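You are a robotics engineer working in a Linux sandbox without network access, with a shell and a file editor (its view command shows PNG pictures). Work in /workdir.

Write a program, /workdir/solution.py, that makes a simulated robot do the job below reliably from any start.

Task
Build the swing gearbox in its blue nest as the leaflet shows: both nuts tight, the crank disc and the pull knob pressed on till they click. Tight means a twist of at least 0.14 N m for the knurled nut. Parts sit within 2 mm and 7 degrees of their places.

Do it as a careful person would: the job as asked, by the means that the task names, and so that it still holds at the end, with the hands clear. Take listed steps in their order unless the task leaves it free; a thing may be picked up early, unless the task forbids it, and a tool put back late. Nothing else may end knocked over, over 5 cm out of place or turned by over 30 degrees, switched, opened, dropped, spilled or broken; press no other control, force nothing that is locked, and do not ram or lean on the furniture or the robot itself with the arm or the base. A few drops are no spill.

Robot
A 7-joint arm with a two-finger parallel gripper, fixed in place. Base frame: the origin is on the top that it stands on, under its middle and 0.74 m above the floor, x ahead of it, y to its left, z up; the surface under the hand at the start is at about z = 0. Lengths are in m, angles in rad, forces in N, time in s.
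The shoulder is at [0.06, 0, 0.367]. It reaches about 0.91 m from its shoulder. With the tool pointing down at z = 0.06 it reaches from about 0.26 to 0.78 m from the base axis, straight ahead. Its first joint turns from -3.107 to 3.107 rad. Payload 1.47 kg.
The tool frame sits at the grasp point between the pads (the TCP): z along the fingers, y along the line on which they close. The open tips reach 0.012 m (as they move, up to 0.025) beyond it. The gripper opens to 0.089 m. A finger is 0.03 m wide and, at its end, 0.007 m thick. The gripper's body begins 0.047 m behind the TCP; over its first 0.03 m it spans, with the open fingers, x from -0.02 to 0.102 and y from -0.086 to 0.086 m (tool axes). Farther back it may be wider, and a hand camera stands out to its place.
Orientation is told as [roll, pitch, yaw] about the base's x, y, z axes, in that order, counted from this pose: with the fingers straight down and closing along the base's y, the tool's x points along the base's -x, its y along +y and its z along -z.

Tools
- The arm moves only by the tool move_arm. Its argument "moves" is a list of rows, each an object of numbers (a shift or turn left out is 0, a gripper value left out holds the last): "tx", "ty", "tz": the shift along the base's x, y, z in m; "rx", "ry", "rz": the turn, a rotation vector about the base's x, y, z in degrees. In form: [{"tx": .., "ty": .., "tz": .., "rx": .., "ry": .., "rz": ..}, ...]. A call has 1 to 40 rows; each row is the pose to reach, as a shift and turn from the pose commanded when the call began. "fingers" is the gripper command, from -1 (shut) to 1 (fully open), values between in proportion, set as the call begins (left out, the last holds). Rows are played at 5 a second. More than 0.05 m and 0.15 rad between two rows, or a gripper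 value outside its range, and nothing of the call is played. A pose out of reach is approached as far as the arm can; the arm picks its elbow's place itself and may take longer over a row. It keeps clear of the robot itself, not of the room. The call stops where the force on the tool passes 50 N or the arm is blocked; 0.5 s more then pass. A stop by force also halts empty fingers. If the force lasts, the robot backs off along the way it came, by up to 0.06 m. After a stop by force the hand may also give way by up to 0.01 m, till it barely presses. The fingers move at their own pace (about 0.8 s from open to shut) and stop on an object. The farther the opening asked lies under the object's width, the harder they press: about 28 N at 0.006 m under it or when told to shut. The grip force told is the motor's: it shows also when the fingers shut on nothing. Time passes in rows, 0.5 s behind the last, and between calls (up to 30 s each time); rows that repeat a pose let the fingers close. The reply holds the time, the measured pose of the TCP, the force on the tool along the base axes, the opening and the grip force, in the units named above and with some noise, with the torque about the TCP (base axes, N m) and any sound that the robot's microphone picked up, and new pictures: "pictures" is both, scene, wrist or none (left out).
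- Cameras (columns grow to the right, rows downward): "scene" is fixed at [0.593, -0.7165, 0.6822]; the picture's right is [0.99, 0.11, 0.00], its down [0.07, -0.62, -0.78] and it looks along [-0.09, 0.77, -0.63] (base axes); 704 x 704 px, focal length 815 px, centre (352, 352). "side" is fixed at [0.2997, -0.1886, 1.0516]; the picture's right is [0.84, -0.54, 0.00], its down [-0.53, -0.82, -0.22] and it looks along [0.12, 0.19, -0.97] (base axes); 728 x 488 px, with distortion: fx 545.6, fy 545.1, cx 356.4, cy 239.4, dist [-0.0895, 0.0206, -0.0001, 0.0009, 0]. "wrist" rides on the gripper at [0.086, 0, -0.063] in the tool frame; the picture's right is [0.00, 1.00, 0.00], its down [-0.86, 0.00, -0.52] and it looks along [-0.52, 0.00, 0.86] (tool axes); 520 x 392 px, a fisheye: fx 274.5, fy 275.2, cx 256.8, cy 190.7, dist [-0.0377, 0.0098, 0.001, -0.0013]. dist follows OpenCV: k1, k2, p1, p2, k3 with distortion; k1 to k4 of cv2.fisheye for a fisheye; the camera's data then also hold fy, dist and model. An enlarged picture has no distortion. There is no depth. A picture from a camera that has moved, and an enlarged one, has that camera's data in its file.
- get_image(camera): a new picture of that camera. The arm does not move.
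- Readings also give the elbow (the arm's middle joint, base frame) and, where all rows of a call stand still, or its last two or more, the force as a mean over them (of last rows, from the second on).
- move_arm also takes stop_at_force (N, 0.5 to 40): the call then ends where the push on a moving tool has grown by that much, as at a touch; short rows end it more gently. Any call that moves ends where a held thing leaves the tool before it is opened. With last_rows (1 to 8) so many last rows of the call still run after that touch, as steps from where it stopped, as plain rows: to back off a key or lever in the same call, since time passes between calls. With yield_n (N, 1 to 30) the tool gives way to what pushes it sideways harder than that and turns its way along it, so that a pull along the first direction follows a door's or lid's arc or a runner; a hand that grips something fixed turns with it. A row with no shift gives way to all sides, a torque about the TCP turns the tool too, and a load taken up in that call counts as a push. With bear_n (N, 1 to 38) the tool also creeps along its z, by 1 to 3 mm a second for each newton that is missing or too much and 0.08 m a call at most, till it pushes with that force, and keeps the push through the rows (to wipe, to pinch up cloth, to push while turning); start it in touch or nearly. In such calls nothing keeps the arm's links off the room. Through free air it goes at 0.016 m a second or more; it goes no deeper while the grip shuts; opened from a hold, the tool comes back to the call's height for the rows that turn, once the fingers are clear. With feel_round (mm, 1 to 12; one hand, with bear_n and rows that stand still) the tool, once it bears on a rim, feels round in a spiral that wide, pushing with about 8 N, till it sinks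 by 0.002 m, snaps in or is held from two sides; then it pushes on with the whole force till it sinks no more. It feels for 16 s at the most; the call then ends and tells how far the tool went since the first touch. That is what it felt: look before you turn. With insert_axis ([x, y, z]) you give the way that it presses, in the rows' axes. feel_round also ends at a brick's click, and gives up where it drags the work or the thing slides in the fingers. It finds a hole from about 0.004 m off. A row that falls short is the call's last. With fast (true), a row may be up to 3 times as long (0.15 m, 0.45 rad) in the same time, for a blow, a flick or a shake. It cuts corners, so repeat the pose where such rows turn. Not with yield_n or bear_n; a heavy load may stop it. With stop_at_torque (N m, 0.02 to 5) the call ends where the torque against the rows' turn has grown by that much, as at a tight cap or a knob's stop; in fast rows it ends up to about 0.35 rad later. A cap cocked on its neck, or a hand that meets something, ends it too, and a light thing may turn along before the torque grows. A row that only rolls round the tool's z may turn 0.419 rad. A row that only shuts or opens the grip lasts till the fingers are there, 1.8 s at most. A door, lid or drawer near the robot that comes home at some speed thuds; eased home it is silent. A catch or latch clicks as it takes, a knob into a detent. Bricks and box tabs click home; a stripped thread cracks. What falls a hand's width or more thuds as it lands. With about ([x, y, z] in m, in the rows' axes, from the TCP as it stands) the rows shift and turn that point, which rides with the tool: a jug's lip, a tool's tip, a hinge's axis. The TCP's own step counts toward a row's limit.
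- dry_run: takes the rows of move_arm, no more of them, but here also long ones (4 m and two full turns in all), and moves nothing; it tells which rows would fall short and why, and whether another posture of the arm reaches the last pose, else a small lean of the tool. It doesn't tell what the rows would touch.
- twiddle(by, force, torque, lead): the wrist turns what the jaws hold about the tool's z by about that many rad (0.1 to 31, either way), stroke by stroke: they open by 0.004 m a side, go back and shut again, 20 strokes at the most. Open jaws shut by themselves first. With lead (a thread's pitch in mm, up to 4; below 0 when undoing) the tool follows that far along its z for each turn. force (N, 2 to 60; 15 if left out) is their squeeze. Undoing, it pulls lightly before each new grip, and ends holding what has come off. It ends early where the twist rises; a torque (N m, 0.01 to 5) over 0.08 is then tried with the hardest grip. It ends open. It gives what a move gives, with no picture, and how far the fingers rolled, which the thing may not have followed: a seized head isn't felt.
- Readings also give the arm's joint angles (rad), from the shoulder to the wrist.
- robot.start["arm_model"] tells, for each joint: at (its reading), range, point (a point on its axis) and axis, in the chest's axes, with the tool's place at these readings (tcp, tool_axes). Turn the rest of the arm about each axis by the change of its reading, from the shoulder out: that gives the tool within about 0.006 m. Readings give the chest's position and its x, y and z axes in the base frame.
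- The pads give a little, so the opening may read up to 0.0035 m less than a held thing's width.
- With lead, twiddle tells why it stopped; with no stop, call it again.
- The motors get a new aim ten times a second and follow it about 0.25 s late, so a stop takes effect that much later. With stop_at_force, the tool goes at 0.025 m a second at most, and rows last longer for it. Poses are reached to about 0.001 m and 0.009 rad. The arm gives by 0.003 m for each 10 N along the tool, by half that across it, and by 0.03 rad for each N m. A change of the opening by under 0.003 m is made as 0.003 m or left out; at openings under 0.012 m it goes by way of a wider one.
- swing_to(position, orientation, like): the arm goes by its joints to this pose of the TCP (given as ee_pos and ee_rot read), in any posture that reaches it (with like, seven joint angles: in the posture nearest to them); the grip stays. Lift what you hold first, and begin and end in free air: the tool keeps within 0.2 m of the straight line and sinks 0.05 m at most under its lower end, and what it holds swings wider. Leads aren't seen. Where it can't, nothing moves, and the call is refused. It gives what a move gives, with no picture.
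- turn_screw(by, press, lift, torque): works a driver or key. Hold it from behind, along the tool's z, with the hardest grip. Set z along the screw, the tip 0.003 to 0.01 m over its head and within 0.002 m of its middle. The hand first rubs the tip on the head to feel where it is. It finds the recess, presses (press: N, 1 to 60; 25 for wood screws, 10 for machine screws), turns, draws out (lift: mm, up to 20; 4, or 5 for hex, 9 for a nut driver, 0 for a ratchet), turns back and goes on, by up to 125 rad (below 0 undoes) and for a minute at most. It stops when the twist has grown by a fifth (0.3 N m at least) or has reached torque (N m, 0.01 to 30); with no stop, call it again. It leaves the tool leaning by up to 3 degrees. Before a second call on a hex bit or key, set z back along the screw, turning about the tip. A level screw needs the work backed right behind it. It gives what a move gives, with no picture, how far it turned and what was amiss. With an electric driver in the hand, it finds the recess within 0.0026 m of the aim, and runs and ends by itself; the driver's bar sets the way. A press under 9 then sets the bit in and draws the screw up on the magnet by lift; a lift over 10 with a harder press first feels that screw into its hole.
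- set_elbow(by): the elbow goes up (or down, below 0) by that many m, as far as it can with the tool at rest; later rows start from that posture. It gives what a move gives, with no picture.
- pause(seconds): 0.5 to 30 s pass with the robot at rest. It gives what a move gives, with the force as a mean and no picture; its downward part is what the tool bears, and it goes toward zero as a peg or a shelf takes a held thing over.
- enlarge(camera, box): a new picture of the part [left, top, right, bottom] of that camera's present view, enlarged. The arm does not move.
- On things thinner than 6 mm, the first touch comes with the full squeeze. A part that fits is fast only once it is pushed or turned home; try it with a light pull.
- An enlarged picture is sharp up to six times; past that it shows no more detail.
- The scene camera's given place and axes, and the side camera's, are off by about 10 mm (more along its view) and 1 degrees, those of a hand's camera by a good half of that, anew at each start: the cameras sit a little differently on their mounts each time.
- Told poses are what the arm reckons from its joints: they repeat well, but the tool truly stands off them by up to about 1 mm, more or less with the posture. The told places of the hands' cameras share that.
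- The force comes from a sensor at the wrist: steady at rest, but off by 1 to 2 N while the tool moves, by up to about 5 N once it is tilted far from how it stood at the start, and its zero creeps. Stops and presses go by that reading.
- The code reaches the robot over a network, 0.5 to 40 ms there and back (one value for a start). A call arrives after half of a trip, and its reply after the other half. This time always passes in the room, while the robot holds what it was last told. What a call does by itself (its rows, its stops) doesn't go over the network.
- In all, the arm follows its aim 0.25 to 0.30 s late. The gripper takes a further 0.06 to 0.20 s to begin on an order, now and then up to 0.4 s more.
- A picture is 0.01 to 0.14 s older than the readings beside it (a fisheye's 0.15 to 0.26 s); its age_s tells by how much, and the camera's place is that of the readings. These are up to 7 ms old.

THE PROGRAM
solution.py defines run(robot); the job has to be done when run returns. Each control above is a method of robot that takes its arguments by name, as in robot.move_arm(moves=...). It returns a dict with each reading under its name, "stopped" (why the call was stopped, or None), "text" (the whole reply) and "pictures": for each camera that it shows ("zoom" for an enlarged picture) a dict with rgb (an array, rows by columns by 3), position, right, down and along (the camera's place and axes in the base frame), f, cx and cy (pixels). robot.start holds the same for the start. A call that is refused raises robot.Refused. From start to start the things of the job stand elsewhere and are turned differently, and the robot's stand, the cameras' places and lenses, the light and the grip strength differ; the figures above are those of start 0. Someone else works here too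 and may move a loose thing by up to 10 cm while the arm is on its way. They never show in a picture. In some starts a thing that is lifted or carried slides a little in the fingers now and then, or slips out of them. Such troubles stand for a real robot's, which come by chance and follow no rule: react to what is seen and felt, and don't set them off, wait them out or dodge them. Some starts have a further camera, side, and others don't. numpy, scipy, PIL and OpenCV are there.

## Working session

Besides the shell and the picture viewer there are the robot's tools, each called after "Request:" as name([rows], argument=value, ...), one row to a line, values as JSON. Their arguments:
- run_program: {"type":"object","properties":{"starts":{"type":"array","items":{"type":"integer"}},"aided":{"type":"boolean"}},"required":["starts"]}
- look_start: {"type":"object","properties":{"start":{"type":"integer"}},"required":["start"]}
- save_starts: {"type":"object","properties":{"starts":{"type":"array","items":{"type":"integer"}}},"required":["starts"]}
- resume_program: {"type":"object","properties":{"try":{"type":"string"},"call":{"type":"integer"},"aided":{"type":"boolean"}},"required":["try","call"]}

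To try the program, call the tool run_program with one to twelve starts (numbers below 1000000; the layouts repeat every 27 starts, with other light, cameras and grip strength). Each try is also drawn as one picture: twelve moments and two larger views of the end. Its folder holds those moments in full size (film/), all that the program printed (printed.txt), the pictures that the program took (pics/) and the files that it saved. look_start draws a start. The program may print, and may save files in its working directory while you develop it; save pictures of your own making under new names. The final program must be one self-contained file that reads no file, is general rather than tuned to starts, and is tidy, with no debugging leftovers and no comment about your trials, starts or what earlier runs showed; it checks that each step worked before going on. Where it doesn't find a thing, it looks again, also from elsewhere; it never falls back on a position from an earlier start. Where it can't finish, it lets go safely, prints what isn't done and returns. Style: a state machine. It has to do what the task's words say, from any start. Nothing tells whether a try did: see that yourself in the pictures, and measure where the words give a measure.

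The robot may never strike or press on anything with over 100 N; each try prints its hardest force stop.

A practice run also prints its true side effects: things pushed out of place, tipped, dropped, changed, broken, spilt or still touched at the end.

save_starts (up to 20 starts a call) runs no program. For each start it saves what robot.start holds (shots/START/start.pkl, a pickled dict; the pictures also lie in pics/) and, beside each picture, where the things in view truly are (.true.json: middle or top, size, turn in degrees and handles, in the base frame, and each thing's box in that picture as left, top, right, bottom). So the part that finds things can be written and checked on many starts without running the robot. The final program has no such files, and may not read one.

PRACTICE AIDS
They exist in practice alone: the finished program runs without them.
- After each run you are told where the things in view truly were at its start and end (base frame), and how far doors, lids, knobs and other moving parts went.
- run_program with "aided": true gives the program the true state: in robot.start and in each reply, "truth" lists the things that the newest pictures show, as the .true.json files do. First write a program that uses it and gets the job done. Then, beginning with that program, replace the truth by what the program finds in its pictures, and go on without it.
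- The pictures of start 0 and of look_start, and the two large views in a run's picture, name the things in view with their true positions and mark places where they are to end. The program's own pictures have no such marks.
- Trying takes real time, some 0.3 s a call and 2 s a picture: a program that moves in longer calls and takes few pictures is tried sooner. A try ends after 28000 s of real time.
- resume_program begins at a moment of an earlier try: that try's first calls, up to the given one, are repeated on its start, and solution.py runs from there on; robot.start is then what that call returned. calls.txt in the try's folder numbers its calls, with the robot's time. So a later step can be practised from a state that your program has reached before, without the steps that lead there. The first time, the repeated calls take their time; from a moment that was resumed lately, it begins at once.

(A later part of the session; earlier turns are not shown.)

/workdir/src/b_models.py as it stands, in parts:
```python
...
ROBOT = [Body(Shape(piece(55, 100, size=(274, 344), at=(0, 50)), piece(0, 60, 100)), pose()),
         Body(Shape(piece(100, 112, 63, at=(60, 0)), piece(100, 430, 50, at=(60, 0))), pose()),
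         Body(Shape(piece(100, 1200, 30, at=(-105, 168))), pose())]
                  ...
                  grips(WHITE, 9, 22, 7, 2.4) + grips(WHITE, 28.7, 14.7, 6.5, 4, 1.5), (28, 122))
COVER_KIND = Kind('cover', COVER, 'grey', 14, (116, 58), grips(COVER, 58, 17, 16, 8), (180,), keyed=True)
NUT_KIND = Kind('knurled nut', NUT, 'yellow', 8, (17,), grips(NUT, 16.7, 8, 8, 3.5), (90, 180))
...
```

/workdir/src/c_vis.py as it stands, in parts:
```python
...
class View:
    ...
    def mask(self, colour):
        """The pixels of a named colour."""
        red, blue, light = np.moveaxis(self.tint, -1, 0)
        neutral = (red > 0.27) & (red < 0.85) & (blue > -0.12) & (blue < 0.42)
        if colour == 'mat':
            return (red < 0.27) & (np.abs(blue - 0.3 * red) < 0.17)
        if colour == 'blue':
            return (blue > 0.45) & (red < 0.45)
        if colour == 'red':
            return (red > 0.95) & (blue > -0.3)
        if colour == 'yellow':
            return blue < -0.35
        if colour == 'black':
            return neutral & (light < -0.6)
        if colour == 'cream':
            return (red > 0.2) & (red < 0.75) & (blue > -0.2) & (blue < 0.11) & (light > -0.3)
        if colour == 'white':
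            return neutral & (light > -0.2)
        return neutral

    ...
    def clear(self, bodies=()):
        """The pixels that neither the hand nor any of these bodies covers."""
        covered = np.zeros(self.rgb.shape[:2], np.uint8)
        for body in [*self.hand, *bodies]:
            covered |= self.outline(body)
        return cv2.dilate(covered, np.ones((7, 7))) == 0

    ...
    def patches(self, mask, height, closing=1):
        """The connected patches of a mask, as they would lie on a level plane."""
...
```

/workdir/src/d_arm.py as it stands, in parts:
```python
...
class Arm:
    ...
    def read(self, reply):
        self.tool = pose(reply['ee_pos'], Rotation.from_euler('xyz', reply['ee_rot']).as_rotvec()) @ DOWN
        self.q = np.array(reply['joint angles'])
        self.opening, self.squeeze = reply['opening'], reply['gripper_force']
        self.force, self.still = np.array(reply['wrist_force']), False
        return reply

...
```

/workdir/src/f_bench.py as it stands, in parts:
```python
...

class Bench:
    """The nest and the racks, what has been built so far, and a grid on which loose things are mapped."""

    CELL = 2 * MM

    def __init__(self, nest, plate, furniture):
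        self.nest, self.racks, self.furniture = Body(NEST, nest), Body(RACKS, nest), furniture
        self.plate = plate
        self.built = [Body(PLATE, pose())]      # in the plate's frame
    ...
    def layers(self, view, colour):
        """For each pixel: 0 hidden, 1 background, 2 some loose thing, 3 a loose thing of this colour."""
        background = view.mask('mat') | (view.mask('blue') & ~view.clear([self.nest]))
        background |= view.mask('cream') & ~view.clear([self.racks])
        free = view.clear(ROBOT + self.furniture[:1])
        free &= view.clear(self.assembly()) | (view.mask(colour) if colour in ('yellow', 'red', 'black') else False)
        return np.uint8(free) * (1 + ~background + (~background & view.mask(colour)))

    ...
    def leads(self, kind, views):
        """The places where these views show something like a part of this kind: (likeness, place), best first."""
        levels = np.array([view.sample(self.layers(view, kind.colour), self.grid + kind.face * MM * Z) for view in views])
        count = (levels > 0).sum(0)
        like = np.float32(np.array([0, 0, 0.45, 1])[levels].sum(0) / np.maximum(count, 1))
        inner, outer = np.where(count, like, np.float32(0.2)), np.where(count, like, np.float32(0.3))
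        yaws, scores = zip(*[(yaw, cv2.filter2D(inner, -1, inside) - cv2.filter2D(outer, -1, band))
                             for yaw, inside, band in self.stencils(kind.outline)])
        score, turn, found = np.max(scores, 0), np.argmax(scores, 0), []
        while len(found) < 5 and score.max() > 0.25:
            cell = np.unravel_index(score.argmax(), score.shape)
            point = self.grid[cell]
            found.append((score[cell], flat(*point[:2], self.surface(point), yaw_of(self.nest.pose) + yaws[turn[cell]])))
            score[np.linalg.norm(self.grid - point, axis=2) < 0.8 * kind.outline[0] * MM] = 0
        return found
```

View /workdir/view/a.png

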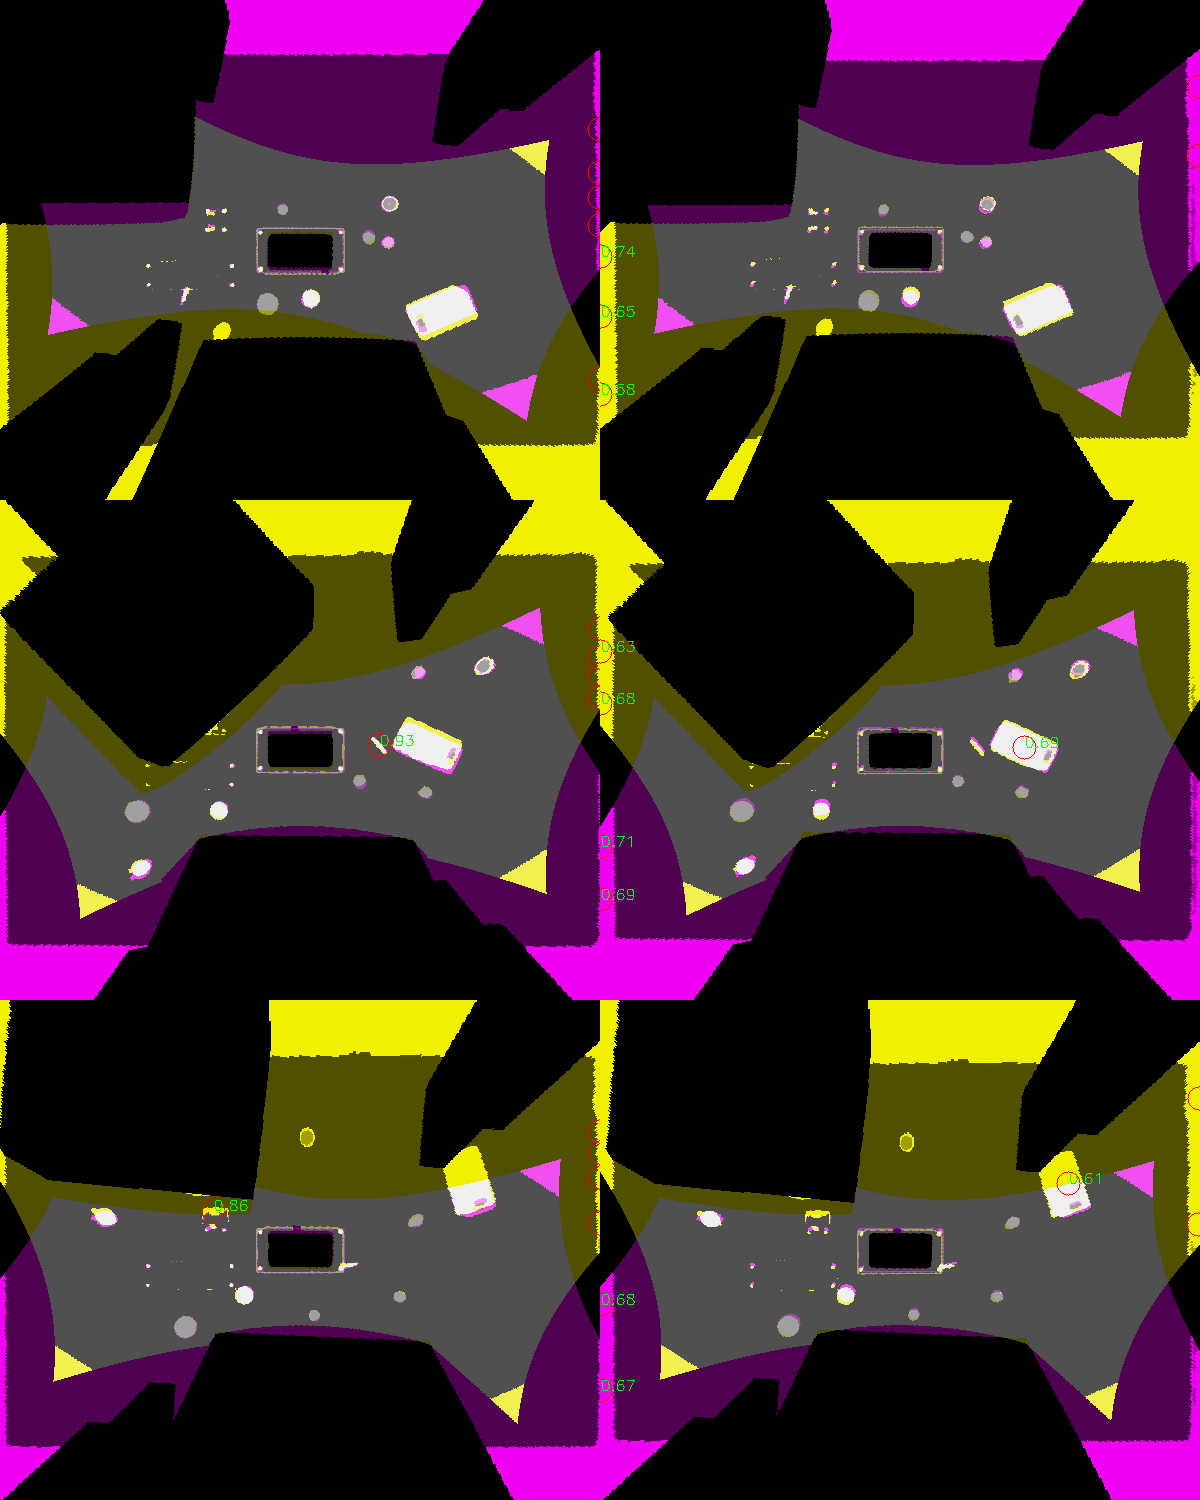

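```bash
cd /workdir && python - <<'E'
p='src/f_bench.py'; s=open(p).read()
s=s.replace("""        free = view.clear(ROBOT + self.furniture[:1])
""","""        free = view.clear(ROBOT + self.furniture[:1]) & hull_of(background)
""")
s=s.replace("cv2.filter2D(inner, -1, inside) - cv2.filter2D(outer, -1, band))","weighed(inner, inside) - weighed(outer, band))")
s=s.replace("""class Bench:""",'''def hull_of(mask):
    """The convex hull of a mask's larger patches."""
    points = cv2.findNonZero(cv2.erode(np.uint8(mask), np.ones((5, 5))))
    hull = np.zeros(mask.shape, np.uint8)
    return (hull if points is None else cv2.fillConvexPoly(hull, cv2.convexHull(points), 1)) > 0


def weighed(image, stencil):
    return cv2.filter2D(image, -1, stencil, borderType=cv2.BORDER_REPLICATE)


class Bench:''')
open(p,'w').write(s)
p='src/c_vis.py'; s=open(p).read()
s=s.replace("(blue < 0.11) & (light > -0.3)","(blue < 0.11)")
open(p,'w').write(s)
p='src/b_models.py'; s=open(p).read()
s=s.replace("14, (116, 58), grips","14, (122, 66), grips")
open(p,'w').write(s)
E
python -m dev.t_leads
```

```text
start30 | worm 0.73(1) 0.61x | cran 0.90(2) 0.41x | idle 0.94(2) 0.41x | worm 0.83(4) 0.50x | cove 0.79(5) 0.43x | nut 0.96(1) 0.68(1) 0.46x | knob 0.94(1) 0.42x | disc 0.87(2) 0.41x 2.6s
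start33 | worm 0.93(1) 0.58x | cran 0.89(1) 0.40x | idle 0.82(4) 0.42x | worm 0.83(1) 0.53x | cove 0.89(6) 0.44x | nut 0.90(2) 0.60(1) 0.44x | knob 0.94(0) 0.40x | disc 0.73(3) 0.43x 2.4s
start34 | worm 0.75(3) 0.64x | cran 0.92(2) 0.48x | idle 0.90(2) 0.42x | worm 0.82(3) 0.58x | cove 0.65(8) 0.46x | nut 0.98(2) 0.89(1) 0.45x | knob 0.87(2) 0.43x | disc 0.85(4) 0.41x 2.4s
start35 | worm 0.88(2) 0.63x | cran 0.84(3) 0.43x | idle 0.86(2) 0.40x | worm 0.85(1) 0.57x | cove 0.84(4) 0.45x | nut 0.68(2) 0.68(2) 0.48x | knob 0.89(2) 0.43x | disc 0.94(2) 0.47x 2.4s
start37 | worm 0.75(4) 0.56x | cran 0.89(3) 0.42x | idle 0.94(1) 0.43x | worm 0.99(1) 0.56x | cove 0.77(5) 0.46x | nut 0.95(1) 0.68(0) 0.46x | knob 0.88(1) 0.44x | disc 0.80(1) 0.42x 2.4s
start40 | worm 0.82(2) 0.61x | cran 0.91(1) 0.43x | idle 0.96(1) 0.43x | worm 1.00(2) 0.52x | cove 0.90(3) 0.46x | nut 0.96(1) 0.93(1) 0.47x | knob 0.98(1) 0.44x | disc 0.93(0) 0.42x 2.4s
start41 | worm 0.81(1) 0.69x | cran 0.83(4) 0.42x | idle 0.93(2) 0.40x | worm 0.95(2) 0.49x | cove 0.86(2) 0.45x | nut 0.71(1) 0.68(2) 0.46x | knob 0.92(0) 0.40x | disc 0.73(6) 0.40x 2.4s
start42 | worm 0.83(1) 0.72x | cran 0.90(1) 0.52x | idle 0.88(2) 0.42x | worm 0.98(2) 0.54x | cove 0.88(3) 0.51x | nut 0.97(1) 0.64(2) 0.46x | knob 0.82(2) 0.45x | disc 0.86(2) 0.42x 2.5s
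start43 | worm 0.64(2) 0.62x | cran 0.87(1) 0.42x | idle 0.87(2) 0.39x | worm 0.83(2) 0.49x | cove 0.78(5) 0.44x | nut 0.96(2) 0.95(1) 0.44x | knob 0.94(1) 0.40x | disc 0.93(1) 0.40x 2.4s
start45 | worm 0.87(2) 0.61x | cran 0.71(2) 0.41x | idle 0.92(2) 0.42x | worm 0.89(5) 0.62x | cove 0.74(6) 0.45x | nut 0.73(1) 0.70(1) 0.45x | knob 0.93(0) 0.42x | disc 0.78(2) 0.41x 2.4s
start48 | worm 0.72(5) 0.65x | cran 0.85(1) 0.35x | idle 0.74(2) 0.40x | worm 0.94(2) 0.47x | cove 0.92(4) 0.45x | nut 0.96(2) 0.79(1) 0.44x | knob 0.84(2) 0.42x | disc 0.88(1) 0.41x 2.3s
start52 | worm 0.75(2) 0.55x | cran 0.90(0) 0.43x | idle 0.93(1) 0.41x | worm 0.99(1) 0.49x | cove 0.85(3) 0.50x | nut 0.96(2) 0.80(1) 0.45x | knob 0.90(1) 0.42x | disc 0.87(2) 0.42x 2.4s
```

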